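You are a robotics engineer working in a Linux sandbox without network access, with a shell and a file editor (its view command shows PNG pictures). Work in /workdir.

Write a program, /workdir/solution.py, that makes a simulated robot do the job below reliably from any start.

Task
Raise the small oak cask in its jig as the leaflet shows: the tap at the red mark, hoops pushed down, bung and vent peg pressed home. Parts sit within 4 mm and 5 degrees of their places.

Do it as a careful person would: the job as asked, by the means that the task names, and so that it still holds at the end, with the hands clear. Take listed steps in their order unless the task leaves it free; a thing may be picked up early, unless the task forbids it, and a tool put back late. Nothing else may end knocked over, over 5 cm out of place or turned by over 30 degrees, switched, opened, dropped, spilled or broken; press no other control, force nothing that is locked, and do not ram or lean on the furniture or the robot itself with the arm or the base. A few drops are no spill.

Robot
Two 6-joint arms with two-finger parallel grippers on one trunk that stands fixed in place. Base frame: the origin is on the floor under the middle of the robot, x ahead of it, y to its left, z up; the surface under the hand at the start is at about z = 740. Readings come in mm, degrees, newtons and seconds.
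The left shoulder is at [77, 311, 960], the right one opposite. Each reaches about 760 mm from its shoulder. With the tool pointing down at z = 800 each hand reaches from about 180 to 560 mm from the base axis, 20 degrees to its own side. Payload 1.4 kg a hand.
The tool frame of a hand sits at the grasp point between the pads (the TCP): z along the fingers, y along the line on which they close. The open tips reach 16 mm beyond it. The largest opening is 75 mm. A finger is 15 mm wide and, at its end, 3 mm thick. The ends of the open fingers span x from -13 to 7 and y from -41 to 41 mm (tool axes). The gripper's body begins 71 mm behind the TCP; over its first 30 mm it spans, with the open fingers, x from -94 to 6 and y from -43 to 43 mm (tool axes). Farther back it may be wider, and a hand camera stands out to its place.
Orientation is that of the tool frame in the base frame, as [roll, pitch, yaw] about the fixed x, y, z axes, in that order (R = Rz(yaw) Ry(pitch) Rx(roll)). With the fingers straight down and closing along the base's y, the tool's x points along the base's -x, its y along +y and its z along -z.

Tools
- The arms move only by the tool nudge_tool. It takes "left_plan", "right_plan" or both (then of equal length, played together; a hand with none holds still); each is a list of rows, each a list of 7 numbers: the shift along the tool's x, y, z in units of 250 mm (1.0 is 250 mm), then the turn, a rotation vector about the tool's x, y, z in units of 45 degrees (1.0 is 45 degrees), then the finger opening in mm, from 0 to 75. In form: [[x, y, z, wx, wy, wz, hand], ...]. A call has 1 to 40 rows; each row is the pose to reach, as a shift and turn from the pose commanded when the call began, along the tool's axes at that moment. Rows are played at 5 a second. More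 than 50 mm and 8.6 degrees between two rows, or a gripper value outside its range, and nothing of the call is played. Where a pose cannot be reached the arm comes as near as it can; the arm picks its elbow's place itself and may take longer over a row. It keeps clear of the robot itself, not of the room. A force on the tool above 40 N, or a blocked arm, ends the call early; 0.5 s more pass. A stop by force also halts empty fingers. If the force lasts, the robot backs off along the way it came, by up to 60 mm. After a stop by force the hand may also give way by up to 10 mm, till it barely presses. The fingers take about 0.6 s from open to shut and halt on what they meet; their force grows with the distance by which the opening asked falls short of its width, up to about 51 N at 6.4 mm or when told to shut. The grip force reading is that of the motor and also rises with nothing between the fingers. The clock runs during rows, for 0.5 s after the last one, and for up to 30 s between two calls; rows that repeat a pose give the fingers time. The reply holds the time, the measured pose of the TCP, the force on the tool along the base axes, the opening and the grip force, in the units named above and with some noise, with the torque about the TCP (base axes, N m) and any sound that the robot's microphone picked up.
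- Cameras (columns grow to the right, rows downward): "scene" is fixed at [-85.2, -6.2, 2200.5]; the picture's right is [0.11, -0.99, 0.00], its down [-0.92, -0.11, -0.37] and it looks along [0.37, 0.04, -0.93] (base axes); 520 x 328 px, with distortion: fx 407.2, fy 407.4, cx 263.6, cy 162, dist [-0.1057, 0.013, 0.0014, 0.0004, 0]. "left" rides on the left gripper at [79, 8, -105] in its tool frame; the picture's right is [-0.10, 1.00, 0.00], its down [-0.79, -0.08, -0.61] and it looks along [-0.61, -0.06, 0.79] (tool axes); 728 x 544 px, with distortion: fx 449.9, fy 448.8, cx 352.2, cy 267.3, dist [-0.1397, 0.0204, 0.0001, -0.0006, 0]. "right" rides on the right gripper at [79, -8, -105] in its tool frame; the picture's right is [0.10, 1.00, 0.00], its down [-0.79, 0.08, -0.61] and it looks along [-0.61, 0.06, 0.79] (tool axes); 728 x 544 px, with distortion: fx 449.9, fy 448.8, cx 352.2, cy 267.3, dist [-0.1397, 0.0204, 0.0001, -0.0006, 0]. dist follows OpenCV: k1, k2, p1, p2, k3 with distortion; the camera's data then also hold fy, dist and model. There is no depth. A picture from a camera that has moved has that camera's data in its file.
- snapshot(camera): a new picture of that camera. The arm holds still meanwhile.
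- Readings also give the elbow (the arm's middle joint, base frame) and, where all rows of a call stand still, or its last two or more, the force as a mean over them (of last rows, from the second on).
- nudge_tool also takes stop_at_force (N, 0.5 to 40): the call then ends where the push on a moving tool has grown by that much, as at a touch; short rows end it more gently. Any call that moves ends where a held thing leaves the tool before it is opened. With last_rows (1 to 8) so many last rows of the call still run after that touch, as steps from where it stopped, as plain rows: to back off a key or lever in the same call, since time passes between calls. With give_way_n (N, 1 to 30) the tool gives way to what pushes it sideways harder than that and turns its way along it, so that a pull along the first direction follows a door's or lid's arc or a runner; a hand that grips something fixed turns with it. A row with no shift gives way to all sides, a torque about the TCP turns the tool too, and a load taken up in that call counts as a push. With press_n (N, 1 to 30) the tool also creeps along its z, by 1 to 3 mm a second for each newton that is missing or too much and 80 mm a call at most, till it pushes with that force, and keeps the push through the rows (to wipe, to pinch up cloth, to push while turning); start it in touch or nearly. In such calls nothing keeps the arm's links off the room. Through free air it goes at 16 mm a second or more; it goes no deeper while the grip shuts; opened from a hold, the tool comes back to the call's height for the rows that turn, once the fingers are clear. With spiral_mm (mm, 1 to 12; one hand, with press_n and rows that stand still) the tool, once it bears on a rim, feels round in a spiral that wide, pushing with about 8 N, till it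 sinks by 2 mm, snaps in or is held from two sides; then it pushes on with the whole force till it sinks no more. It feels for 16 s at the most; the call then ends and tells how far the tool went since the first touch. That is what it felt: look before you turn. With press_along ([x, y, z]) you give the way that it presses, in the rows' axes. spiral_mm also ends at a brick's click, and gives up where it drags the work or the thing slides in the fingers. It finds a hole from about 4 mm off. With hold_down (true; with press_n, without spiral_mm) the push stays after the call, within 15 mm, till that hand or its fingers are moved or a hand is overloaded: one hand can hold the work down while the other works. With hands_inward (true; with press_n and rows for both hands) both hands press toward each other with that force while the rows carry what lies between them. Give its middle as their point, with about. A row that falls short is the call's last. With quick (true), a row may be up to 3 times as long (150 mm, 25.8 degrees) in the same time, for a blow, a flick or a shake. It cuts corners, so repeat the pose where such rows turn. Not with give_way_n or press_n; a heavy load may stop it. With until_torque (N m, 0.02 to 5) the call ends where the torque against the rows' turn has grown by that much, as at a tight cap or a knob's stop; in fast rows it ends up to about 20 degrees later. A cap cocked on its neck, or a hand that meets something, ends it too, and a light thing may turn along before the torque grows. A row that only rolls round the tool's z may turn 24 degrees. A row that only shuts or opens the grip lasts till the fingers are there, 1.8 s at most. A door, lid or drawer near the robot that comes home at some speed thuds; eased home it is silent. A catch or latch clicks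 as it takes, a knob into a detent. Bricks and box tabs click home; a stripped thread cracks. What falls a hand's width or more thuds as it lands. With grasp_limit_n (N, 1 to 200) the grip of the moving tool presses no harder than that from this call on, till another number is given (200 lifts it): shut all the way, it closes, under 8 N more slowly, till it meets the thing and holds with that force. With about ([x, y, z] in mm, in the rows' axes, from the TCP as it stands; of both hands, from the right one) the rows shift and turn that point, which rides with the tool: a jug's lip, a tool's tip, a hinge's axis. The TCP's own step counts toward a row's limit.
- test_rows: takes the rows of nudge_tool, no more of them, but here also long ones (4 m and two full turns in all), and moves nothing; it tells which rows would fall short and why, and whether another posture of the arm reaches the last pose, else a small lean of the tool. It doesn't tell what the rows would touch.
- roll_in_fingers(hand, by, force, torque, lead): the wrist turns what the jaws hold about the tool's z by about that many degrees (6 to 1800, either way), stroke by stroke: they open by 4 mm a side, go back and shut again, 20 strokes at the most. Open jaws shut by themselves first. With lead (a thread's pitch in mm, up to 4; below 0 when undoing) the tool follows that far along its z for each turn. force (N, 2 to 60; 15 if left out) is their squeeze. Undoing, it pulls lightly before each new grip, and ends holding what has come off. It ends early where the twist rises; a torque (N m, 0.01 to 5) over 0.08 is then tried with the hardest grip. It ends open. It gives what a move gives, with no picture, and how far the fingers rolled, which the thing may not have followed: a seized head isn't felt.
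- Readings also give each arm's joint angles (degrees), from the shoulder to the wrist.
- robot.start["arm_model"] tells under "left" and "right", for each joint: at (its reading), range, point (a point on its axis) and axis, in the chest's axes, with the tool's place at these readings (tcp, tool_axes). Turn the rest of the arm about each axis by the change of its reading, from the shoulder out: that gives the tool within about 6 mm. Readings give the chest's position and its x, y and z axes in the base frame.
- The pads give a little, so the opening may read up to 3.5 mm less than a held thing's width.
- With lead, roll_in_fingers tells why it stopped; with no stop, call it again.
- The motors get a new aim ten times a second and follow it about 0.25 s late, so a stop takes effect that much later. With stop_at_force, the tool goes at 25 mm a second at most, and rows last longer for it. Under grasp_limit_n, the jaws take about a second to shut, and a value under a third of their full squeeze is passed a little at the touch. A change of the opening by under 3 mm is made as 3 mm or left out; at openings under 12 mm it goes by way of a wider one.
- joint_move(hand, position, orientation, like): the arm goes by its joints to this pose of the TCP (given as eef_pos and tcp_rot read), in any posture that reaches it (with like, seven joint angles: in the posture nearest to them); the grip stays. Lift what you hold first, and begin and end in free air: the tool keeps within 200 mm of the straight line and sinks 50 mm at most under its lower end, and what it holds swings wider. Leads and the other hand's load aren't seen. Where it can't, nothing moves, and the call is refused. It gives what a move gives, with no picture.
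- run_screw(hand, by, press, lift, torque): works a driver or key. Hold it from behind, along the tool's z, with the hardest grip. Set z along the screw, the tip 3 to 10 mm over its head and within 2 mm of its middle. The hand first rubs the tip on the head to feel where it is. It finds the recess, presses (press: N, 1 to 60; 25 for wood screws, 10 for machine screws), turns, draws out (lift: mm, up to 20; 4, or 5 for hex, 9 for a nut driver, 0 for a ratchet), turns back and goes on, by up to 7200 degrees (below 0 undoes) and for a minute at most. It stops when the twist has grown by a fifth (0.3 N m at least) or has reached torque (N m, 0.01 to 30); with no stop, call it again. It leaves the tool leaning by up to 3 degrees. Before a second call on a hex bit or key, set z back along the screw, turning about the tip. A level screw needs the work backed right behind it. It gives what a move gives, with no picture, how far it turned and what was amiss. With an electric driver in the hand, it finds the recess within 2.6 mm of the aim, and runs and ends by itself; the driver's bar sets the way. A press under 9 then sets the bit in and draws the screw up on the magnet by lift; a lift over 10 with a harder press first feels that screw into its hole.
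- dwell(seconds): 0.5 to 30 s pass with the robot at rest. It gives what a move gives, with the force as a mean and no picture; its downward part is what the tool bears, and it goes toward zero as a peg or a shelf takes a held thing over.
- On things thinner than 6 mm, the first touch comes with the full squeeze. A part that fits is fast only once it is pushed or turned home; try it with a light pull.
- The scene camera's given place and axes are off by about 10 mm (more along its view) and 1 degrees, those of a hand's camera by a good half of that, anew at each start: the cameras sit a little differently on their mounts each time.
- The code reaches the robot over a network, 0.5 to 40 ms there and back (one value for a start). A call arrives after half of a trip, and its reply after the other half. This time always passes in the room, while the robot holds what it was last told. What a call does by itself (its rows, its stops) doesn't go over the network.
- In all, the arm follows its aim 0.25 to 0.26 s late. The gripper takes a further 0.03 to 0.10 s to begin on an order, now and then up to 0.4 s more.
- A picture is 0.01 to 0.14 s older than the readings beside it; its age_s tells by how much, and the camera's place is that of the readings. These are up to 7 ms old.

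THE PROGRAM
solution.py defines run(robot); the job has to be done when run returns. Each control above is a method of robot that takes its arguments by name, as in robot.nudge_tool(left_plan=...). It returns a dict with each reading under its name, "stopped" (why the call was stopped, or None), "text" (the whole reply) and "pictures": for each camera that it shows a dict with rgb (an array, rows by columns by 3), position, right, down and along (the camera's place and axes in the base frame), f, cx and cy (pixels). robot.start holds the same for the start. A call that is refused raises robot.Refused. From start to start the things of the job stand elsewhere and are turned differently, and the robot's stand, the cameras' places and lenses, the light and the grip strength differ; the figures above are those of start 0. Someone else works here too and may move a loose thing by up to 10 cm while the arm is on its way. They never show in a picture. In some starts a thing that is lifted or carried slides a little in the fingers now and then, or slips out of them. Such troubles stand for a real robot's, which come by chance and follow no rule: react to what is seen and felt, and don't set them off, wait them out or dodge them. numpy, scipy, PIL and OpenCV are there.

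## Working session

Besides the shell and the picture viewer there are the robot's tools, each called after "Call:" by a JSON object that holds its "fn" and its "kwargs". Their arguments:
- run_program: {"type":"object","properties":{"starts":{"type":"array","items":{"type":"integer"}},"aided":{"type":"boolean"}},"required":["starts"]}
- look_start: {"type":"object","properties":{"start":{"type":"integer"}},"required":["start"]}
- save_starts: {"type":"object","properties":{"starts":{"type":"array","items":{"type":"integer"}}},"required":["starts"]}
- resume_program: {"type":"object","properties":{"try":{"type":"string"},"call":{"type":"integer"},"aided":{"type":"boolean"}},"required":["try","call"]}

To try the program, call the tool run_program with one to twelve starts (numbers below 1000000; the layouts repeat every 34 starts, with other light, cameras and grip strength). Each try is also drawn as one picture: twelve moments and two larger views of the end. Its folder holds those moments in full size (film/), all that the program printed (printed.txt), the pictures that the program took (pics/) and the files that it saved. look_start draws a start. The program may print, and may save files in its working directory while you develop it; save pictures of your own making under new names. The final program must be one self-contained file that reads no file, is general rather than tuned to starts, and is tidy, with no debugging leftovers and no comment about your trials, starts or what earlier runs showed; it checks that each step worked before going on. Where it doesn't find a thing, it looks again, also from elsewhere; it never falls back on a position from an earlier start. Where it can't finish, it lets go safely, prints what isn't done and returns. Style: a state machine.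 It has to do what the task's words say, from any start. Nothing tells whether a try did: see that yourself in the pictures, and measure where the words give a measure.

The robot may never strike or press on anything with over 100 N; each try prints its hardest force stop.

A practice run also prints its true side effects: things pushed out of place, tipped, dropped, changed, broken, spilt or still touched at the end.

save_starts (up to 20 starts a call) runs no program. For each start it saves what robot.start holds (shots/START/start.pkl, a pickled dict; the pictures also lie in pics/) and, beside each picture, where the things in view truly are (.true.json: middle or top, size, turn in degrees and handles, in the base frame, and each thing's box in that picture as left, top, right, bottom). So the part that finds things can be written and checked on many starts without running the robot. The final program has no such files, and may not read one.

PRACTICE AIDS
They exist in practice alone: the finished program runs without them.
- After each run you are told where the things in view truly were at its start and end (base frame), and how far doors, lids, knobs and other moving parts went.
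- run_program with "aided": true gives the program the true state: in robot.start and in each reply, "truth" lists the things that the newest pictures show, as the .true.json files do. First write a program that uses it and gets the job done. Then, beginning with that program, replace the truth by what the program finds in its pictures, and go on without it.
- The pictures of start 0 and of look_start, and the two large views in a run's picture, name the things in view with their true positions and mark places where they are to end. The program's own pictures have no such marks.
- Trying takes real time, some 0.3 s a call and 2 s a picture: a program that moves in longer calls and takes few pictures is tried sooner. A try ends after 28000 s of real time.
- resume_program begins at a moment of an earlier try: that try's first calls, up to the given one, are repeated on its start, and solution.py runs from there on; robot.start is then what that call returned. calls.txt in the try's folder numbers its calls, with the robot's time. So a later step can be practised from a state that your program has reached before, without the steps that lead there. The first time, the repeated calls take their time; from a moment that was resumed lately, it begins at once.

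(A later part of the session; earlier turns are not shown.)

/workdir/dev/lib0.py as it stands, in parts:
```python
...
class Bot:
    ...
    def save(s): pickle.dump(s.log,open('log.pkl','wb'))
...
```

Call:
{"fn": "run_program", "kwargs": {"starts": [136,137,138,139,140,141,142,143,144,145]}}

```text
start 136: the program ran to its end; ended at 1514 s after 698 calls; force stops 0; side effects: none; picture: runs/066_start136/film.png
truly, at the start (base frame, mm): tap stave middle [304.0, -11.0, 821.0], turned -73.0 degrees; oak stave middle [332.0, -57.0, 821.0], turned -73.0 degrees; oak stave middle [347.0, -106.0, 821.0], turned -73.0 degrees; oak stave middle [361.0, -156.0, 821.0], turned -73.0 degrees; oak stave middle [376.0, -206.0, 821.0], turned -73.0 degrees; oak stave middle [452.0, 502.0, 821.0], turned -110.0 degrees; oak stave middle [434.0, 454.0, 821.0], turned -110.0 degrees; oak stave middle [417.0, 404.0, 821.0], turned -110.0 degrees; oak stave middle [398.0, 356.0, 821.0], turned -110.0 degrees; oak stave middle [379.0, 307.0, 821.0], turned -110.0 degrees; iron hoop middle [601.0, 271.0, 750.0], turned -75.0 degrees; iron hoop middle [625.0, 475.0, 750.0], turned -108.0 degrees; copper hoop middle [702.0, -276.0, 748.0], turned -114.0 degrees; cask bottom middle [641.0, 84.0, 751.0], turned -83.0 degrees; cask head middle [581.0, -72.0, 750.0], turned -94.0 degrees; rubber bung middle [505.0, -397.0, 761.0], turned -121.0 degrees
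truly, at the end (base frame, mm): tap stave middle [415.0, 90.0, 830.0], turned -89.0 degrees; oak stave middle [441.0, 54.0, 830.0], turned -54.0 degrees; oak stave middle [471.0, 32.0, 830.0], turned -19.0 degrees; oak stave middle [508.0, 32.0, 830.0], turned 17.0 degrees; oak stave middle [539.0, 53.0, 830.0], turned 52.0 degrees; oak stave middle [508.0, 149.0, 830.0], turned 163.0 degrees; oak stave middle [552.0, 89.0, 830.0], turned 89.0 degrees; oak stave middle [539.0, 126.0, 830.0], turned 126.0 degrees; oak stave middle [440.0, 126.0, 830.0], turned -125.0 degrees; oak stave middle [470.0, 149.0, 830.0], turned -160.0 degrees; iron hoop middle [490.0, 90.0, 765.0], turned -101.0 degrees; iron hoop middle [491.0, 91.0, 895.0], turned -153.0 degrees; copper hoop middle [491.0, 91.0, 855.0], turned -45.0 degrees; cask head middle [493.0, 92.0, 904.0], turned -71.0 degrees; rubber bung middle [490.0, 90.0, 915.0], turned -51.0 degrees; vent peg middle [486.0, 86.0, 935.0], turned -74.0 degrees
fetch: the first rack stave 4 is not where it was

start 137: the program ran to its end; ended at 1476 s after 681 calls; force stops 0; side effects: none; picture: runs/066_start137/film.png
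truly, at the start (base frame, mm): tap stave middle [343.0, -121.0, 821.0], turned -69.0 degrees; oak stave middle [375.0, -165.0, 821.0], turned -69.0 degrees; oak stave middle [394.0, -213.0, 821.0], turned -69.0 degrees; oak stave middle [413.0, -262.0, 821.0], turned -69.0 degrees; oak stave middle [432.0, -310.0, 821.0], turned -69.0 degrees; oak stave middle [453.0, 448.0, 821.0], turned -94.0 degrees; oak stave middle [449.0, 397.0, 821.0], turned -94.0 degrees; oak stave middle [447.0, 345.0, 821.0], turned -94.0 degrees; oak stave middle [441.0, 293.0, 821.0], turned -94.0 degrees; oak stave middle [438.0, 241.0, 821.0], turned -94.0 degrees; iron hoop middle [588.0, 255.0, 750.0], turned -91.0 degrees; iron hoop middle [714.0, 426.0, 750.0], turned -113.0 degrees; copper hoop middle [682.0, -282.0, 748.0], turned -118.0 degrees; cask bottom middle [657.0, 61.0, 751.0], turned -71.0 degrees; cask head middle [658.0, -85.0, 750.0], turned -96.0 degrees; rubber bung middle [487.0, -424.0, 761.0], turned -72.0 degrees
truly, at the end (base frame, mm): tap stave middle [414.0, 89.0, 830.0], turned -89.0 degrees; oak stave middle [439.0, 53.0, 830.0], turned -54.0 degrees; oak stave middle [470.0, 31.0, 830.0], turned -18.0 degrees; oak stave middle [539.0, 53.0, 830.0], turned 53.0 degrees; oak stave middle [508.0, 31.0, 830.0], turned 19.0 degrees; oak stave middle [507.0, 148.0, 830.0], turned 162.0 degrees; oak stave middle [539.0, 126.0, 830.0], turned 126.0 degrees; oak stave middle [470.0, 148.0, 830.0], turned -162.0 degrees; oak stave middle [551.0, 90.0, 830.0], turned 90.0 degrees; oak stave middle [439.0, 125.0, 830.0], turned -127.0 degrees; iron hoop middle [490.0, 90.0, 765.0], turned -116.0 degrees; iron hoop middle [489.0, 89.0, 895.0], turned -152.0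 degrees; copper hoop middle [489.0, 89.0, 855.0], turned -35.0 degrees; cask head middle [489.0, 90.0, 903.0], turned -76.0 degrees; rubber bung middle [489.0, 90.0, 915.0], turned -51.0 degrees; vent peg middle [488.0, 89.0, 935.0], turned -21.0 degrees
fetch: the first rack stave 0 is not where it was

start 138: the program ran to its end; ended at 1797 s after 869 calls; force stops 0; side effects: none; picture: runs/066_start138/film.png
truly, at the start (base frame, mm): tap stave middle [424.0, -76.0, 821.0], turned -87.0 degrees; oak stave middle [441.0, -127.0, 821.0], turned -87.0 degrees; oak stave middle [444.0, -179.0, 821.0], turned -87.0 degrees; oak stave middle [447.0, -231.0, 821.0], turned -87.0 degrees; oak stave middle [450.0, -283.0, 821.0], turned -87.0 degrees; oak stave middle [406.0, 424.0, 821.0], turned -82.0 degrees; oak stave middle [413.0, 372.0, 821.0], turned -82.0 degrees; oak stave middle [421.0, 321.0, 821.0], turned -82.0 degrees; oak stave middle [427.0, 269.0, 821.0], turned -82.0 degrees; oak stave middle [434.0, 218.0, 821.0], turned -82.0 degrees; iron hoop middle [606.0, 277.0, 750.0], turned -114.0 degrees; iron hoop middle [588.0, 530.0, 750.0], turned -118.0 degrees; copper hoop middle [606.0, -267.0, 748.0], turned -100.0 degrees; cask bottom middle [705.0, 111.0, 751.0], turned -88.0 degrees; cask head middle [649.0, -74.0, 750.0], turned -83.0 degrees; rubber bung middle [440.0, -395.0, 761.0], turned -113.0 degrees
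truly, at the end (base frame, mm): tap stave middle [465.0, 89.0, 830.0], turned -90.0 degrees; oak stave middle [601.0, 91.0, 830.0], turned 91.0 degrees; oak stave middle [559.0, 31.0, 830.0], turned 17.0 degrees; oak stave middle [490.0, 125.0, 830.0], turned -124.0 degrees; oak stave middle [590.0, 54.0, 830.0], turned 54.0 degrees; oak stave middle [589.0, 127.0, 830.0], turned 127.0 degrees; oak stave middle [558.0, 148.0, 830.0], turned 163.0 degrees; oak stave middle [520.0, 148.0, 830.0], turned -162.0 degrees; oak stave middle [490.0, 53.0, 830.0], turned -54.0 degrees; oak stave middle [521.0, 31.0, 830.0], turned -18.0 degrees; iron hoop middle [540.0, 90.0, 765.0], turned -140.0 degrees; iron hoop middle [540.0, 90.0, 895.0], turned -158.0 degrees; copper hoop middle [540.0, 90.0, 855.0], turned -108.0 degrees; cask head middle [541.0, 90.0, 903.0], turned -69.0 degrees; rubber bung middle [540.0, 90.0, 915.0], turned -21.0 degrees; vent peg middle [539.0, 89.0, 935.0], turned -61.0 degrees
place: the copper hoop has not gone over the staves

start 139: the program ran to its end; ended at 1759 s after 805 calls; force stops 0; side effects: none; picture: runs/066_start139/film.png
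truly, at the start (base frame, mm): tap stave middle [322.0, -134.0, 821.0], turned -63.0 degrees; oak stave middle [358.0, -174.0, 821.0], turned -63.0 degrees; oak stave middle [382.0, -220.0, 821.0], turned -63.0 degrees; oak stave middle [406.0, -266.0, 821.0], turned -63.0 degrees; oak stave middle [430.0, -312.0, 821.0], turned -63.0 degrees; oak stave middle [410.0, 515.0, 821.0], turned -103.0 degrees; oak stave middle [398.0, 464.0, 821.0], turned -103.0 degrees; oak stave middle [387.0, 413.0, 821.0], turned -103.0 degrees; oak stave middle [374.0, 363.0, 821.0], turned -103.0 degrees; oak stave middle [362.0, 312.0, 821.0], turned -103.0 degrees; iron hoop middle [628.0, 291.0, 750.0], turned -64.0 degrees; iron hoop middle [638.0, 482.0, 750.0], turned -68.0 degrees; copper hoop middle [638.0, -269.0, 748.0], turned -95.0 degrees; cask bottom middle [654.0, 70.0, 751.0], turned -86.0 degrees; cask head middle [626.0, -105.0, 750.0], turned -102.0 degrees; rubber bung middle [601.0, -411.0, 761.0], turned -118.0 degrees
truly, at the end (base frame, mm): tap stave middle [414.0, 89.0, 830.0], turned -89.0 degrees; oak stave middle [439.0, 126.0, 830.0], turned -126.0 degrees; oak stave middle [540.0, 54.0, 830.0], turned 55.0 degrees; oak stave middle [471.0, 31.0, 830.0], turned -18.0 degrees; oak stave middle [509.0, 31.0, 830.0], turned 20.0 degrees; oak stave middle [508.0, 148.0, 830.0], turned 161.0 degrees; oak stave middle [539.0, 126.0, 830.0], turned 127.0 degrees; oak stave middle [470.0, 148.0, 830.0], turned -162.0 degrees; oak stave middle [551.0, 90.0, 830.0], turned 90.0 degrees; oak stave middle [440.0, 53.0, 830.0], turned -52.0 degrees; iron hoop middle [490.0, 90.0, 765.0], turned -97.0 degrees; iron hoop middle [489.0, 90.0, 895.0], turned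 -118.0 degrees; copper hoop middle [489.0, 90.0, 855.0], turned -82.0 degrees; cask head middle [488.0, 90.0, 903.0], turned -66.0 degrees; rubber bung middle [488.0, 90.0, 914.0], turned -49.0 degrees; vent peg middle [488.0, 89.0, 935.0], turned -72.0 degrees
fetch: the first iron hoop is not where it was
place: the head has slipped out of the fingers
place: the head is not seen on its seat

start 140: the program ran to its end; ended at 2486 s after 1168 calls; force stops 0; side effects: none; picture: runs/066_start140/film.png
truly, at the start (base frame, mm): tap stave middle [451.0, -51.0, 821.0], turned -94.0 degrees; oak stave middle [460.0, -104.0, 821.0], turned -94.0 degrees; oak stave middle [456.0, -156.0, 821.0], turned -94.0 degrees; oak stave middle [452.0, -208.0, 821.0], turned -94.0 degrees; oak stave middle [448.0, -260.0, 821.0], turned -94.0 degrees; oak stave middle [420.0, 509.0, 821.0], turned -93.0 degrees; oak stave middle [417.0, 457.0, 821.0], turned -93.0 degrees; oak stave middle [415.0, 405.0, 821.0], turned -93.0 degrees; oak stave middle [411.0, 353.0, 821.0], turned -93.0 degrees; oak stave middle [408.0, 301.0, 821.0], turned -93.0 degrees; iron hoop middle [668.0, 310.0, 750.0], turned -121.0 degrees; iron hoop middle [571.0, 543.0, 750.0], turned -109.0 degrees; copper hoop middle [648.0, -214.0, 748.0], turned -89.0 degrees; cask bottom middle [711.0, 91.0, 751.0], turned -86.0 degrees; cask head middle [578.0, -63.0, 750.0], turned -91.0 degrees; rubber bung middle [427.0, -378.0, 761.0], turned -98.0 degrees
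truly, at the end (base frame, mm): tap stave middle [465.0, 138.0, 830.0], turned -88.0 degrees; oak stave middle [590.0, 104.0, 830.0], turned 54.0 degrees; oak stave middle [559.0, 81.0, 830.0], turned 19.0 degrees; oak stave middle [521.0, 81.0, 830.0], turned -18.0 degrees; oak stave middle [558.0, 199.0, 830.0], turned 162.0 degrees; oak stave middle [589.0, 176.0, 830.0], turned 126.0 degrees; oak stave middle [489.0, 175.0, 830.0], turned -125.0 degrees; oak stave middle [519.0, 198.0, 830.0], turned -161.0 degrees; oak stave middle [601.0, 140.0, 830.0], turned 90.0 degrees; oak stave middle [491.0, 103.0, 830.0], turned -52.0 degrees; iron hoop middle [540.0, 140.0, 765.0], turned -144.0 degrees; iron hoop middle [540.0, 140.0, 895.0], turned -150.0 degrees; copper hoop middle [540.0, 140.0, 855.0], turned 107.0 degrees; cask head middle [539.0, 140.0, 903.0], turned -72.0 degrees; rubber bung middle [539.0, 140.0, 915.0], turned -92.0 degrees; vent peg middle [539.0, 140.0, 935.0], turned -71.0 degrees
place: the first rack stave 4 has not gone into the groove
place: the first rack stave 4 has not gone into the groove
place: the first rack stave 4 has not gone into the groove

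start 141: the program ran to its end; ended at 2726 s after 1148 calls; force stops 0; side effects: none; picture: runs/066_start141/film.png
truly, at the start (base frame, mm): tap stave middle [394.0, -88.0, 821.0], turned -104.0 degrees; oak stave middle [395.0, -142.0, 821.0], turned -104.0 degrees; oak stave middle [382.0, -192.0, 821.0], turned -104.0 degrees; oak stave middle [369.0, -243.0, 821.0], turned -104.0 degrees; oak stave middle [356.0, -293.0, 821.0], turned -104.0 degrees; oak stave middle [461.0, 501.0, 821.0], turned -115.0 degrees; oak stave middle [439.0, 453.0, 821.0], turned -115.0 degrees; oak stave middle [418.0, 406.0, 821.0], turned -115.0 degrees; oak stave middle [395.0, 359.0, 821.0], turned -115.0 degrees; oak stave middle [372.0, 312.0, 821.0], turned -115.0 degrees; iron hoop middle [634.0, 276.0, 750.0], turned -106.0 degrees; iron hoop middle [646.0, 491.0, 750.0], turned -82.0 degrees; copper hoop middle [649.0, -265.0, 748.0], turned -98.0 degrees; cask bottom middle [655.0, 110.0, 751.0], turned -91.0 degrees; cask head middle [567.0, -63.0, 750.0], turned -120.0 degrees; rubber bung middle [383.0, -389.0, 761.0], turned -125.0 degrees
truly, at the end (base frame, mm): tap stave middle [410.0, 89.0, 829.0], turned -90.0 degrees; oak stave middle [508.0, 31.0, 830.0], turned 17.0 degrees; oak stave middle [392.0, -193.0, 821.0], turned -114.0 degrees; oak stave middle [421.0, 50.0, 830.0], turned -31.0 degrees; oak stave middle [542.0, 52.0, 830.0], turned 54.0 degrees; oak stave middle [509.0, 149.0, 830.0], turned 162.0 degrees; oak stave middle [540.0, 126.0, 830.0], turned 126.0 degrees; oak stave middle [437.0, 126.0, 830.0], turned -124.0 degrees; oak stave middle [554.0, 90.0, 830.0], turned 90.0 degrees; oak stave middle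 [468.0, 148.0, 830.0], turned -160.0 degrees; iron hoop middle [490.0, 90.0, 765.0], turned -131.0 degrees; iron hoop middle [646.0, 491.0, 750.0], turned -82.0 degrees; copper hoop middle [649.0, -265.0, 748.0], turned -98.0 degrees; cask bottom middle [490.0, 90.0, 780.0], turned -90.0 degrees; cask head middle [567.0, -63.0, 750.0], turned -120.0 degrees; rubber bung middle [383.0, -389.0, 761.0], turned -125.0 degrees
place: the first rack stave 3 has not gone into the groove
search: the first rack stave 3 cannot be found
search: the first rack stave 3 cannot be found
search: the first rack stave 3 cannot be found
search: the first rack stave 3 cannot be found
search: the first rack stave 3 cannot be found
search: the first rack stave 3 cannot be found
Giving up: the first rack stave 3 cannot be found. Not in place: first rack stave 2, first rack stave 3, copper hoop, second iron hoop, head, bung, peg.

start 142: the program ran to its end; ended at 2164 s after 968 calls; force stops 0; side effects: none; picture: runs/066_start142/film.png
truly, at the start (base frame, mm): tap stave middle [444.0, -46.0, 821.0], turned -112.0 degrees; oak stave middle [438.0, -99.0, 821.0], turned -112.0 degrees; oak stave middle [419.0, -148.0, 821.0], turned -112.0 degrees; oak stave middle [400.0, -196.0, 821.0], turned -112.0 degrees; oak stave middle [380.0, -244.0, 821.0], turned -112.0 degrees; oak stave middle [378.0, 449.0, 821.0], turned -80.0 degrees; oak stave middle [387.0, 398.0, 821.0], turned -80.0 degrees; oak stave middle [397.0, 347.0, 821.0], turned -80.0 degrees; oak stave middle [405.0, 295.0, 821.0], turned -80.0 degrees; oak stave middle [414.0, 244.0, 821.0], turned -80.0 degrees; iron hoop middle [671.0, 297.0, 750.0], turned -92.0 degrees; iron hoop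 middle [647.0, 472.0, 750.0], turned -79.0 degrees; copper hoop middle [761.0, -291.0, 748.0], turned -64.0 degrees; cask bottom middle [687.0, 49.0, 751.0], turned -90.0 degrees; cask head middle [680.0, -96.0, 750.0], turned -80.0 degrees; rubber bung middle [521.0, -414.0, 761.0], turned -112.0 degrees
truly, at the end (base frame, mm): tap stave middle [465.0, 88.0, 830.0], turned -89.0 degrees; oak stave middle [601.0, 90.0, 830.0], turned 90.0 degrees; oak stave middle [559.0, 31.0, 830.0], turned 18.0 degrees; oak stave middle [489.0, 125.0, 830.0], turned -124.0 degrees; oak stave middle [519.0, 148.0, 830.0], turned -162.0 degrees; oak stave middle [590.0, 126.0, 830.0], turned 126.0 degrees; oak stave middle [559.0, 148.0, 830.0], turned 162.0 degrees; oak stave middle [490.0, 53.0, 830.0], turned -53.0 degrees; oak stave middle [590.0, 53.0, 830.0], turned 54.0 degrees; oak stave middle [521.0, 31.0, 830.0], turned -17.0 degrees; iron hoop middle [540.0, 90.0, 765.0], turned -122.0 degrees; iron hoop middle [540.0, 89.0, 895.0], turned -127.0 degrees; copper hoop middle [540.0, 89.0, 855.0], turned -6.0 degrees; cask head middle [540.0, 89.0, 903.0], turned -63.0 degrees; rubber bung middle [540.0, 89.0, 914.0], turned -49.0 degrees; vent peg middle [540.0, 89.0, 934.0], turned -60.0 degrees
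place: the second rack stave 3 has slipped out of the fingers
place: the copper hoop has not gone over the staves

start 143: the program ran to its end; ended at 1653 s after 761 calls; force stops 0; side effects: none; picture: runs/066_start143/film.png
truly, at the start (base frame, mm): tap stave middle [382.0, -99.0, 821.0], turned -109.0 degrees; oak stave middle [378.0, -152.0, 821.0], turned -109.0 degrees; oak stave middle [362.0, -202.0, 821.0], turned -109.0 degrees; oak stave middle [345.0, -251.0, 821.0], turned -109.0 degrees; oak stave middle [329.0, -300.0, 821.0], turned -109.0 degrees; oak stave middle [436.0, 429.0, 821.0], turned -92.0 degrees; oak stave middle [433.0, 377.0, 821.0], turned -92.0 degrees; oak stave middle [432.0, 325.0, 821.0], turned -92.0 degrees; oak stave middle [429.0, 273.0, 821.0], turned -92.0 degrees; oak stave middle [427.0, 221.0, 821.0], turned -92.0 degrees; iron hoop middle [594.0, 295.0, 750.0], turned -104.0 degrees; iron hoop middle [680.0, 494.0, 750.0], turned -74.0 degrees; copper hoop middle [678.0, -308.0, 748.0], turned -65.0 degrees; cask bottom middle [639.0, 74.0, 751.0], turned -105.0 degrees; cask head middle [604.0, -117.0, 750.0], turned -88.0 degrees; rubber bung middle [472.0, -407.0, 761.0], turned -113.0 degrees
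truly, at the end (base frame, mm): tap stave middle [414.0, 89.0, 830.0], turned -89.0 degrees; oak stave middle [509.0, 31.0, 830.0], turned 18.0 degrees; oak stave middle [439.0, 126.0, 830.0], turned -125.0 degrees; oak stave middle [551.0, 90.0, 830.0], turned 90.0 degrees; oak stave middle [539.0, 54.0, 830.0], turned 55.0 degrees; oak stave middle [509.0, 148.0, 830.0], turned 161.0 degrees; oak stave middle [540.0, 126.0, 830.0], turned 125.0 degrees; oak stave middle [470.0, 149.0, 830.0], turned -163.0 degrees; oak stave middle [440.0, 53.0, 830.0], turned -52.0 degrees; oak stave middle [471.0, 31.0, 830.0], turned -17.0 degrees; iron hoop middle [489.0, 90.0, 765.0], turned -127.0 degrees; iron hoop middle [489.0, 90.0, 895.0], turned -116.0 degrees; copper hoop middle [489.0, 90.0, 855.0], turned -24.0 degrees; cask head middle [488.0, 90.0, 903.0], turned -64.0 degrees; rubber bung middle [488.0, 90.0, 914.0], turned -49.0 degrees; vent peg middle [489.0, 90.0, 934.0], turned -60.0 degrees
arrange: the bottom is not where it was

start 144: the program ran to its end; ended at 1982 s after 781 calls; force stops 2, the hardest at 40 N; side effects: none; picture: runs/066_start144/film.png
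truly, at the start (base frame, mm): tap stave middle [391.0, -133.0, 821.0], turned -58.0 degrees; oak stave middle [430.0, -170.0, 821.0], turned -58.0 degrees; oak stave middle [458.0, -214.0, 821.0], turned -58.0 degrees; oak stave middle [485.0, -258.0, 821.0], turned -58.0 degrees; oak stave middle [513.0, -302.0, 821.0], turned -58.0 degrees; oak stave middle [479.0, 443.0, 821.0], turned -94.0 degrees; oak stave middle [475.0, 391.0, 821.0], turned -94.0 degrees; oak stave middle [473.0, 340.0, 821.0], turned -94.0 degrees; oak stave middle [468.0, 288.0, 821.0], turned -94.0 degrees; oak stave middle [464.0, 236.0, 821.0], turned -94.0 degrees; iron hoop middle [691.0, 303.0, 750.0], turned -104.0 degrees; iron hoop middle [773.0, 503.0, 750.0], turned -80.0 degrees; copper hoop middle [748.0, -306.0, 748.0], turned -101.0 degrees; cask bottom middle [742.0, 24.0, 751.0], turned -89.0 degrees; cask head middle [724.0, -130.0, 750.0], turned -117.0 degrees; rubber bung middle [459.0, -405.0, 761.0], turned -119.0 degrees
truly, at the end (base frame, mm): tap stave middle [511.0, 92.0, 829.0], turned -92.0 degrees; oak stave middle [651.0, 90.0, 830.0], turned 90.0 degrees; oak stave middle [657.0, 39.0, 830.0], turned 54.0 degrees; oak stave middle [571.0, 27.0, 830.0], turned -17.0 degrees; oak stave middle [611.0, 32.0, 830.0], turned 20.0 degrees; oak stave middle [538.0, 129.0, 830.0], turned -127.0 degrees; oak stave middle [571.0, 149.0, 830.0], turned -162.0 degrees; oak stave middle [610.0, 148.0, 830.0], turned 160.0 degrees; oak stave middle [640.0, 126.0, 830.0], turned 125.0 degrees; oak stave middle [539.0, 55.0, 830.0], turned -54.0 degrees; iron hoop middle [590.0, 90.0, 765.0], turned -137.0 degrees; iron hoop middle [773.0, 503.0, 750.0], turned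 -80.0 degrees; copper hoop middle [748.0, -306.0, 748.0], turned -101.0 degrees; cask bottom middle [590.0, 90.0, 780.0], turned -90.0 degrees; cask head middle [724.0, -130.0, 750.0], turned -117.0 degrees; rubber bung middle [459.0, -405.0, 761.0], turned -119.0 degrees
arrange: the right arm was stopped in row 7 (right hand): the force on the tool passed its limit at 40 N (the readings are from after the stop); the commanded pose is now the measured one
arrange: the left arm was stopped in row 11 (left hand): the force on the tool passed its limit at 40 N (the readings are from after the stop); the commanded pose is now the measured one
choose: no arm can put the second rack stave 2 in its place
choose: no arm can put the second rack stave 2 in its place
choose: no arm can put the second rack stave 2 in its place
choose: no arm can put the second rack stave 2 in its place
choose: no arm can put the second rack stave 2 in its place
choose: no arm can put the second rack stave 2 in its place
choose: no arm can put the second rack stave 2 in its place
Giving up: no arm can put the second rack stave 2 in its place. Not in place: second rack stave 2, copper hoop, second iron hoop, head, bung, peg.

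start 145: the program ran to its end; ended at 2210 s after 1075 calls; force stops 0; side effects: none; picture: runs/066_start145/film.png
truly, at the start (base frame, mm): tap stave middle [472.0, -117.0, 821.0], turned -102.0 degrees; oak stave middle [475.0, -170.0, 821.0], turned -102.0 degrees; oak stave middle [464.0, -221.0, 821.0], turned -102.0 degrees; oak stave middle [454.0, -272.0, 821.0], turned -102.0 degrees; oak stave middle [443.0, -323.0, 821.0], turned -102.0 degrees; oak stave middle [438.0, 466.0, 821.0], turned -95.0 degrees; oak stave middle [433.0, 414.0, 821.0], turned -95.0 degrees; oak stave middle [430.0, 362.0, 821.0], turned -95.0 degrees; oak stave middle [425.0, 310.0, 821.0], turned -95.0 degrees; oak stave middle [420.0, 259.0, 821.0], turned -95.0 degrees; iron hoop middle [616.0, 297.0, 750.0], turned -118.0 degrees; iron hoop middle [633.0, 496.0, 750.0], turned -56.0 degrees; copper hoop middle [716.0, -269.0, 748.0], turned -99.0 degrees; cask bottom middle [640.0, 76.0, 751.0], turned -71.0 degrees; cask head middle [638.0, -88.0, 750.0], turned -77.0 degrees; rubber bung middle [569.0, -423.0, 761.0], turned -86.0 degrees
truly, at the end (base frame, mm): tap stave middle [414.0, 91.0, 830.0], turned -89.0 degrees; oak stave middle [509.0, 32.0, 830.0], turned 19.0 degrees; oak stave middle [471.0, 149.0, 830.0], turned -163.0 degrees; oak stave middle [440.0, 127.0, 830.0], turned -127.0 degrees; oak stave middle [539.0, 54.0, 830.0], turned 54.0 degrees; oak stave middle [510.0, 149.0, 830.0], turned 160.0 degrees; oak stave middle [540.0, 126.0, 830.0], turned 125.0 degrees; oak stave middle [440.0, 54.0, 830.0], turned -53.0 degrees; oak stave middle [551.0, 90.0, 830.0], turned 89.0 degrees; oak stave middle [471.0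, 32.0, 830.0], turned -18.0 degrees; iron hoop middle [490.0, 90.0, 765.0], turned -144.0 degrees; iron hoop middle [489.0, 91.0, 895.0], turned -103.0 degrees; copper hoop middle [489.0, 91.0, 855.0], turned -58.0 degrees; cask head middle [488.0, 91.0, 903.0], turned -86.0 degrees; rubber bung middle [489.0, 91.0, 914.0], turned -49.0 degrees; vent peg middle [489.0, 91.0, 934.0], turned -29.0 degrees
place: the first rack stave 3 has not gone into the groove
place: the first rack stave 3 has not gone into the groove
place: the first rack stave 3 has not gone into the groove
place: the head is not seen on its seat
```

```bash
cd /workdir/runs; ls 066_start141 066_start141/pics | head -40; ls 066_start141/pics | wc -l; cat 066_start141/printed.txt
```

```text
066_start141:
calls.txt
film
film.png
pics
printed.txt
solution.py

066_start141/pics:
000_left.json
000_left.png
000_right.json
000_right.png
000_scene.json
000_scene.png
007_left.json
007_left.png
010_left.json
010_left.png
014_left.json
014_left.png
017_left.json
017_left.png
021_left.json
021_left.png
025_left.json
025_left.png
029_left.json
029_left.png
035_left.json
035_left.png
038_left.json
038_left.png
043_left.json
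043_left.png
049_right.json
049_right.png
052_right.json
052_right.png
056_right.json
570
place: the first rack stave 3 has not gone into the groove
search: the first rack stave 3 cannot be found
search: the first rack stave 3 cannot be found
search: the first rack stave 3 cannot be found
search: the first rack stave 3 cannot be found
search: the first rack stave 3 cannot be found
search: the first rack stave 3 cannot be found
Giving up: the first rack stave 3 cannot be found. Not in place: first rack stave 2, first rack stave 3, copper hoop, second iron hoop, head, bung, peg.
```

View /workdir/runs/066_start141/film.png

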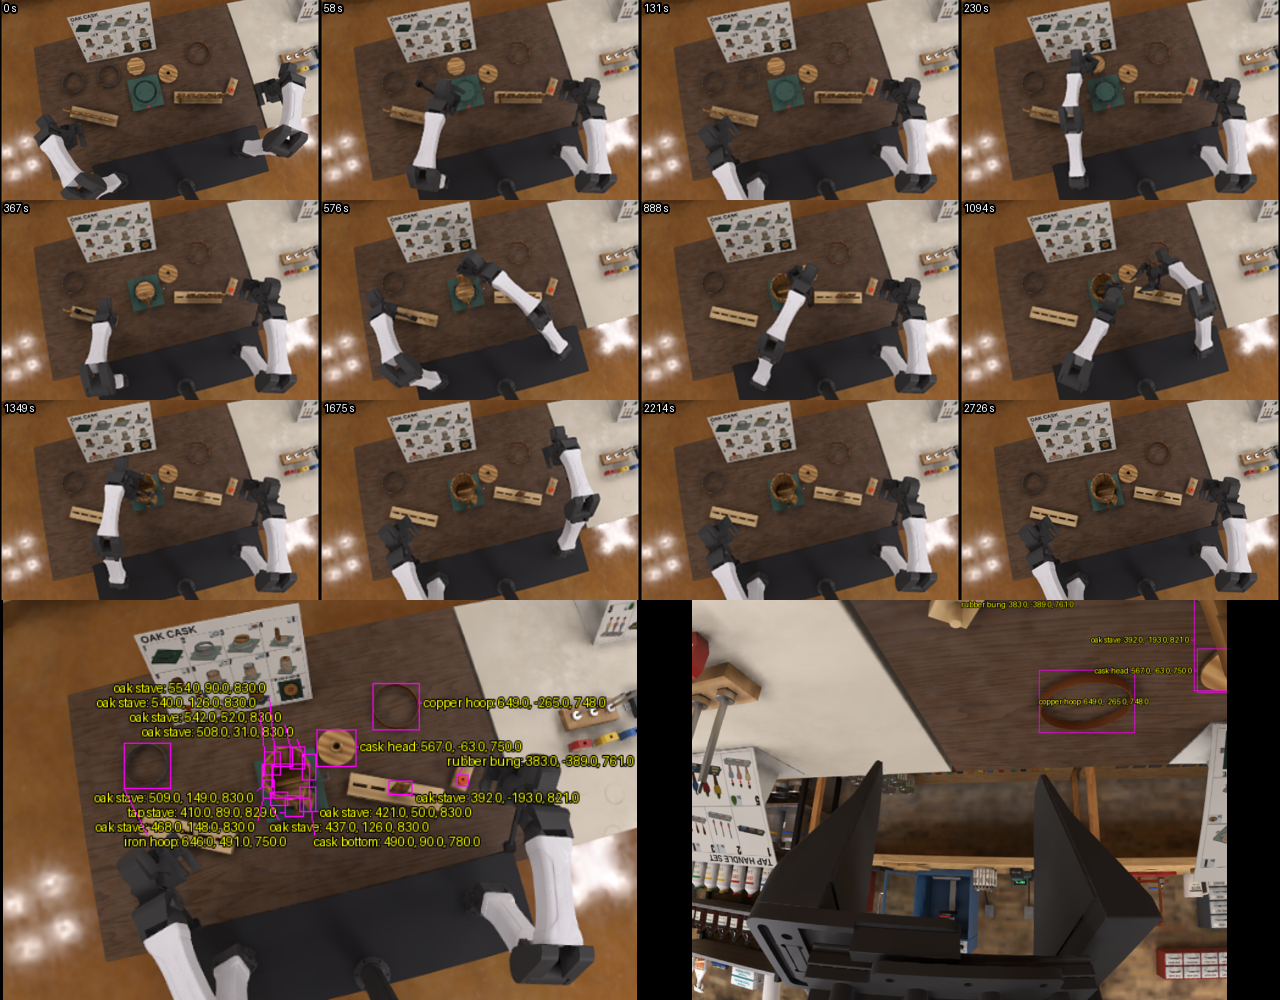

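View /workdir/runs/066_start144/film.png

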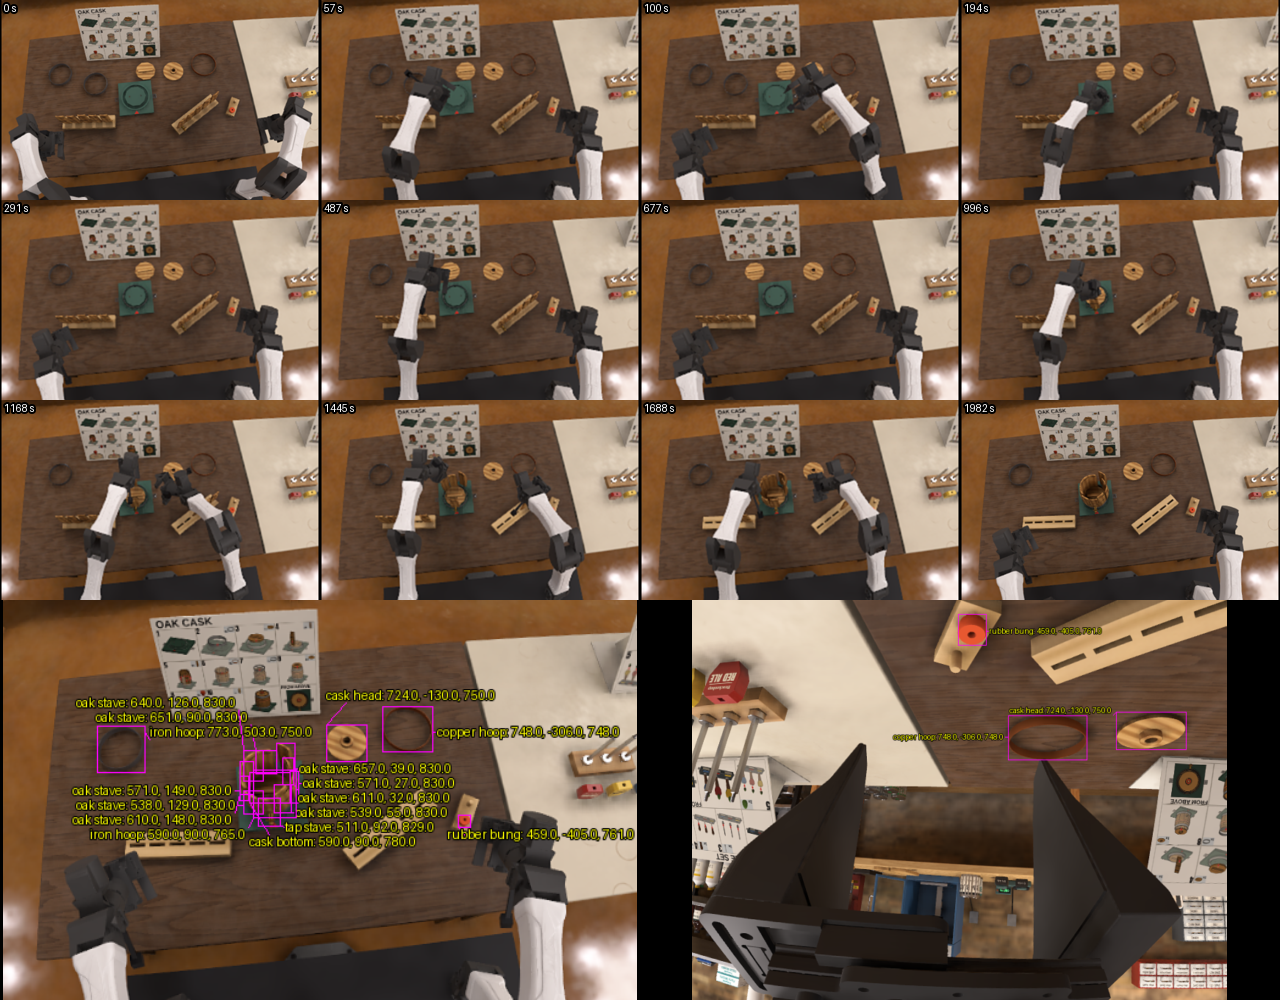

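View /workdir/runs/066_start136/film.png

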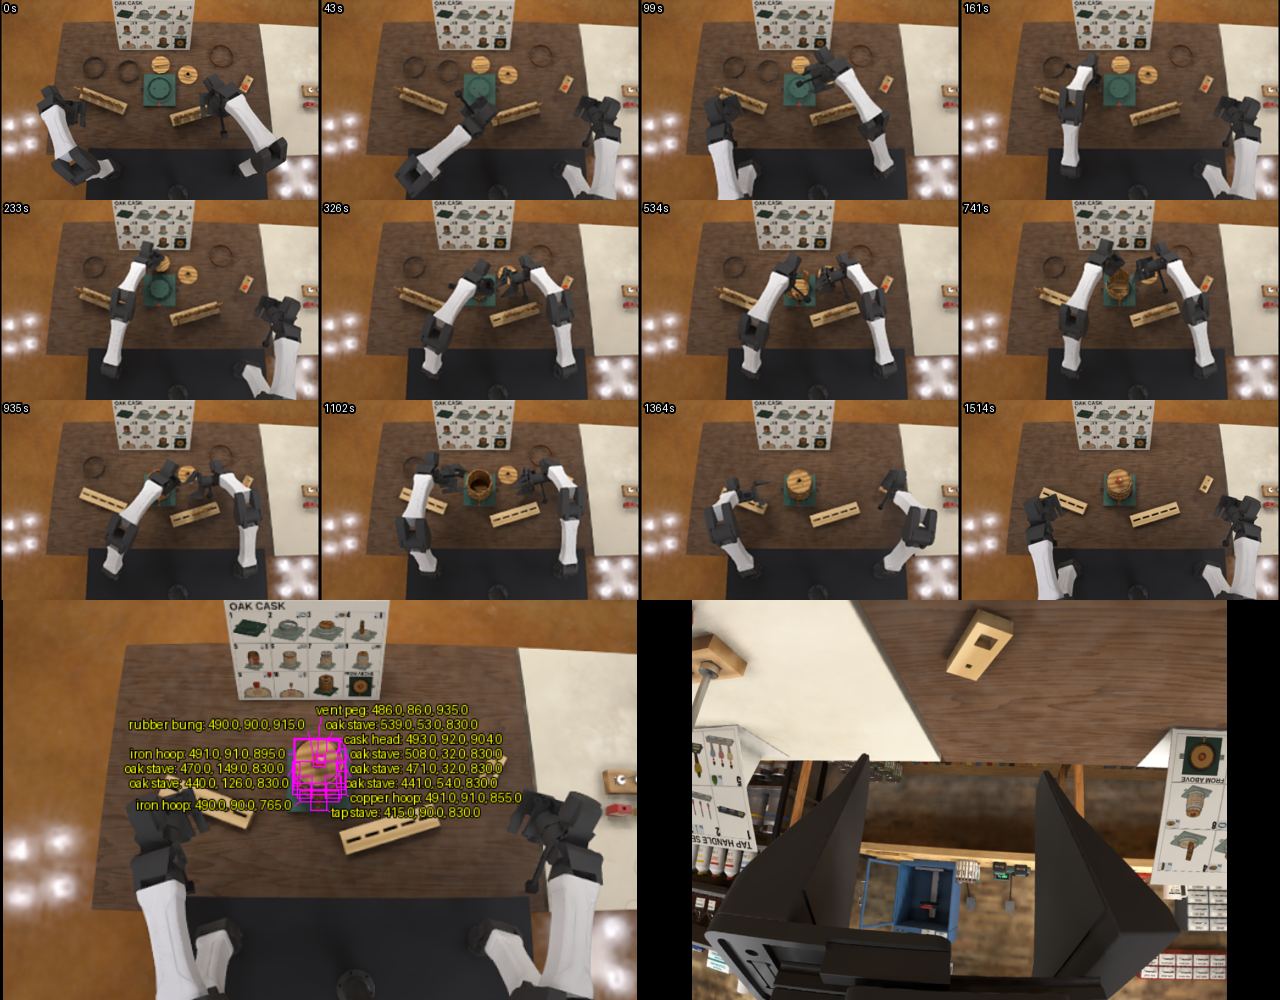

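```bash
cd /workdir/runs; ls 066_start136/pics/*.png | tail -14; tail -5 066_start141/calls.txt | cut -c1-150; python - <<'E'
from PIL import Image
import glob
def sheet(fs,out,cols=4,w=480):
    ims=[Image.open(f).convert('RGB') for f in fs]
    h=int(w*544/728)
    S=Image.new('RGB',(cols*w,((len(ims)+cols-1)//cols)*h))
    from PIL import ImageDraw
    for i,(f,im) in enumerate(zip(fs,ims)):
        im=im.resize((w,h)); ImageDraw.Draw(im).text((4,4),f.split('/')[-1],fill=(255,255,0)); S.paste(im,((i%cols)*w,(i//cols)*h))
    S.save(out)
key=lambda f:int(f.split('/')[-1].split('_')[0])
fs=sorted(glob.glob('066_start136/pics/*.png'),key=key)[-24:]
sheet(fs,'/tmp/s136.png',6,330)
fs=sorted(glob.glob('066_start141/pics/*.png'),key=key)
print([key(f) for f in fs][90:])
E
cat /workdir/dev/src/89_search.py
```

```text
066_start136/pics/688_left.png
066_start136/pics/690_right.png
066_start136/pics/693_left.png
066_start136/pics/695_right.png
066_start136/pics/698_left.png
066_start136/pics/700_right.png
066_start136/pics/714_right.png
066_start136/pics/717_right.png
066_start136/pics/725_left.png
066_start136/pics/727_right.png
066_start136/pics/730_left.png
066_start136/pics/732_right.png
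066_start136/pics/737_left.png
066_start136/pics/739_right.png
1144 2692.1 s dwell
1145 2692.2 s snapshot
1146 2698.8 s nudge_tool
1147 2724.8 s nudge_tool
1148 2726.0 s nudge_tool
[469, 473, 477, 485, 487, 500, 504, 508, 524, 526, 529, 533, 547, 549, 552, 554, 561, 563, 566, 568, 580, 582, 589, 591, 594, 596, 611, 613, 617, 628, 631, 634, 637, 643, 647, 651, 657, 660, 664, 668, 671, 674, 680, 683, 686, 690, 693, 696, 699, 702, 705, 708, 712, 715, 718, 721, 724, 728, 731, 734, 740, 744, 749, 755, 758, 761, 765, 768, 771, 778, 781, 784, 787, 790, 793, 796, 799, 802, 805, 809, 812, 815, 818, 821, 825, 828, 831, 837, 841, 845, 852, 855, 858, 862, 865, 868, 874, 877, 881, 884, 887, 890, 893, 896, 899, 902, 906, 909, 912, 915, 918, 921, 924, 927, 934, 938, 942, 948, 951, 954, 958, 961, 964, 971, 974, 977, 980, 983, 986, 989, 992, 995, 998, 1002, 1005, 1008, 1011, 1014, 1017, 1020, 1023, 1030, 1034, 1038, 1044, 1047, 1050, 1054, 1057, 1060, 1067, 1070, 1073, 1076, 1079, 1082, 1085, 1088, 1091, 1094, 1098, 1101, 1104, 1107, 1110, 1113, 1116, 1119, 1126, 1130, 1134, 1140, 1143, 1146, 1150, 1153, 1156, 1163, 1166, 1169, 1172, 1175, 1178, 1181, 1184, 1187, 1190, 1194, 1197, 1200, 1203, 1206, 1209, 1212, 1215]


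# ---------------------------------------------------------------- finding a lost part

SEATED, FLAT, PROPPED = [1.5, 1.5, 1.5, 1, 1, 2], [5, 5, 1, 1, 1, 6], [5, 5, 6, 7, 7, 6]


def follow_stand(cell, views, stand):
    """Checks that a rack or the tray is where it was, or finds where it has been moved with all that sits in it."""
    seats = {body: inv(stand.pose) @ body.pose for body in cell.group(stand)}

    def put(at):
        for body, seat in seats.items():
            body.pose = at @ seat

    moved = candidates(views, stand.shape, heading(stand.pose[:, 0]) + np.arange(-60, 61, 4), stand.pose[:2, 3], (130, 130), 4)
    trials = [(0, stand.pose)]
    for at in [stand.pose] + [at for at, _ in moved]:
        put(at)
        result = refine(cell, views, stand, [4, 4, 0.3, 0.08, 0.08, 3], [body for body in seats if body is not stand])
        trials.append((seen(result) * (result.share + np.mean(result.riders)), stand.pose))
    put(max(trials, key=lambda trial: trial[0])[1])
    cell.refound = stand


def fallen(views, body, middle, reach, count):
    """Guesses at where a part lies, on the table or propped on something low, each with its doubt."""
    guesses = []
    for roll, pitch in FALLEN.get(body.shape, [(0, 0)]):
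        rest = resting(body.shape, roll, pitch)
        yaws, turns = (range(0, 180, 6), [0, 180]) if pitch else ([0], range(0, 180, 36) if body.shape is BOTTOM else [0])
        for at, _ in candidates(views, body.shape, yaws, middle[:2], reach, count, rest):
            for each in at @ inv(rest) @ turn(2, turns) @ rest:
                guesses += [(each, FLAT), (raised(each, 7), PROPPED)]
    return guesses


def recognise(cell, views, body, likely, guesses, favourite=None):
    """Gives a part the pose that fits best, starting from likely poses and mere guesses. Returns whether it is seen."""
    best, least = None, 0.0
    starts = [(at, sigma, True) for at in likely for sigma in (SEATED, PROPPED)] + [(*guess, False) for guess in guesses]
    with cell.without(body):
        for at, sigma, is_likely in starts:
            trial = Body(body.name, body.shape, at)
            result = refine(cell, views, trial, sigma, pivot=inv(at) @ shift(*trial.centre()))
            merit = result.overall - 0.03 * (sigma is PROPPED) + 0.1 * (at is favourite and sigma is SEATED)
            astray = apply(trial.pose, body.shape.corners)[:, 2].min() < TABLE - 5 or off_table(trial.centre())
            known = any(norm(other.centre() - trial.centre()) < 6 for other in cell.bodies.values())
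            afloat = cell.gaps(apply(trial.pose, body.shape.skin()), 0.0) > 8
            clash = not is_likely and clearance(cell, trial, trial.pose[None])[0] < -min(6, body.shape.half.max() / 7)
            if seen(result) and result.overall > 0.55 and merit > least and not (astray or known or afloat or clash):
                best, least = trial.pose, merit
    body.pose = body.pose if best is None else best
    return best is not None


def look_over(cell, spots):
    """Pictures of some spots from above."""
    views = []
    for arm in sorted(cell.arms.values(), key=lambda arm: -arm.tool()[2, 3]):
        cell.park(arm)
    with cell.wary():
        for arm in cell.arms.values():
            views += filter(None, (look_down(cell, arm, spot) for spot in spots if cell.nearest(spot) is arm))
            cell.park(arm)
    return views


def mask_likes(cell, views, body):
    """Covers in some views the known things that look like a part."""
    shapes = STAVE, TAP_STAVE, body.shape, *(RACK, TRAY, BOTTOM, HEAD) * (body.shape is PEG)
    likes = [other for other in cell.bodies.values() if other is not body and other.shape in shapes]
    for view in views:
        view.cover(apply(other.pose, other.shape.corners) for other in likes)


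def look_closely(cell, body):
    """Pictures of a part from two sides."""
    arm, views = cell.nearest(body.centre()), []
    for along in 3 * ring(1, 0, 4, heading(body.centre() - arm.kinematics.base) + 45)[:2]:
        if watch(cell, arm, apply(body.pose, body.shape.skin()[:16]), [body], along=along, elevation=(35, 65)):
            views.append(cell.look(arm))
    return views


def find_on_cask(cell, hoop):
    """Looks from the side for a hoop on its seat or caught above it. Returns whether it is seen."""
    views, levels = [], cell.bodies["jig"].pose @ shift(0, 0, [125, 145, RIM])
    with suppress(Trouble):
        return on_seat(cell, hoop, views) or hoop.shape is COPPER and recognise(cell, views, hoop, list(levels), [])
    return False


def search(cell, body, stand, origin):
    """Finds a part again: where it was last, back at its origin or in its berth, moved along with its stand, or fallen."""
    middle, earlier, views = body.centre(), [body.pose], []
    if round_cask(cell, body) and find_on_cask(cell, body):
        return
    if stand is None and body.berth:
        earlier.append(origin)
        stand, origin = body.berth[0], body.berth[0].pose @ body.berth[1]
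    rounds = [(middle + ring(80, 0, 3), (middle, (200, 200))), (middle + ring(220, 0, 6, 30), (middle, (380, 380))),
              ([np.array(spot) for sweep in SWEEPS for spots in sweep.values() for spot in spots], WHOLE_TABLE)]
    for spots, region in rounds:
        body.pose, body.stand = origin, stand
        views += look_over(cell, spots)
        if stand not in (None, cell.bodies["jig"]):
            follow_stand(cell, views, stand)
        origin = body.pose
        mask_likes(cell, views, body)
        if recognise(cell, views, body, [origin, *earlier], fallen(views, body, *region, 3), origin):
            if norm(body.centre() - apply(origin, body.shape.middle)) < 6 and tilt(inv(origin) @ body.pose) < 6:
                return
            body.stand = None
            views += look_closely(cell, body)
            if recognise(cell, views, body, [body.pose], fallen(views, body, body.centre(), (30, 30), 1)):
                return
    raise Trouble(f"the {body.name} cannot be found")
```

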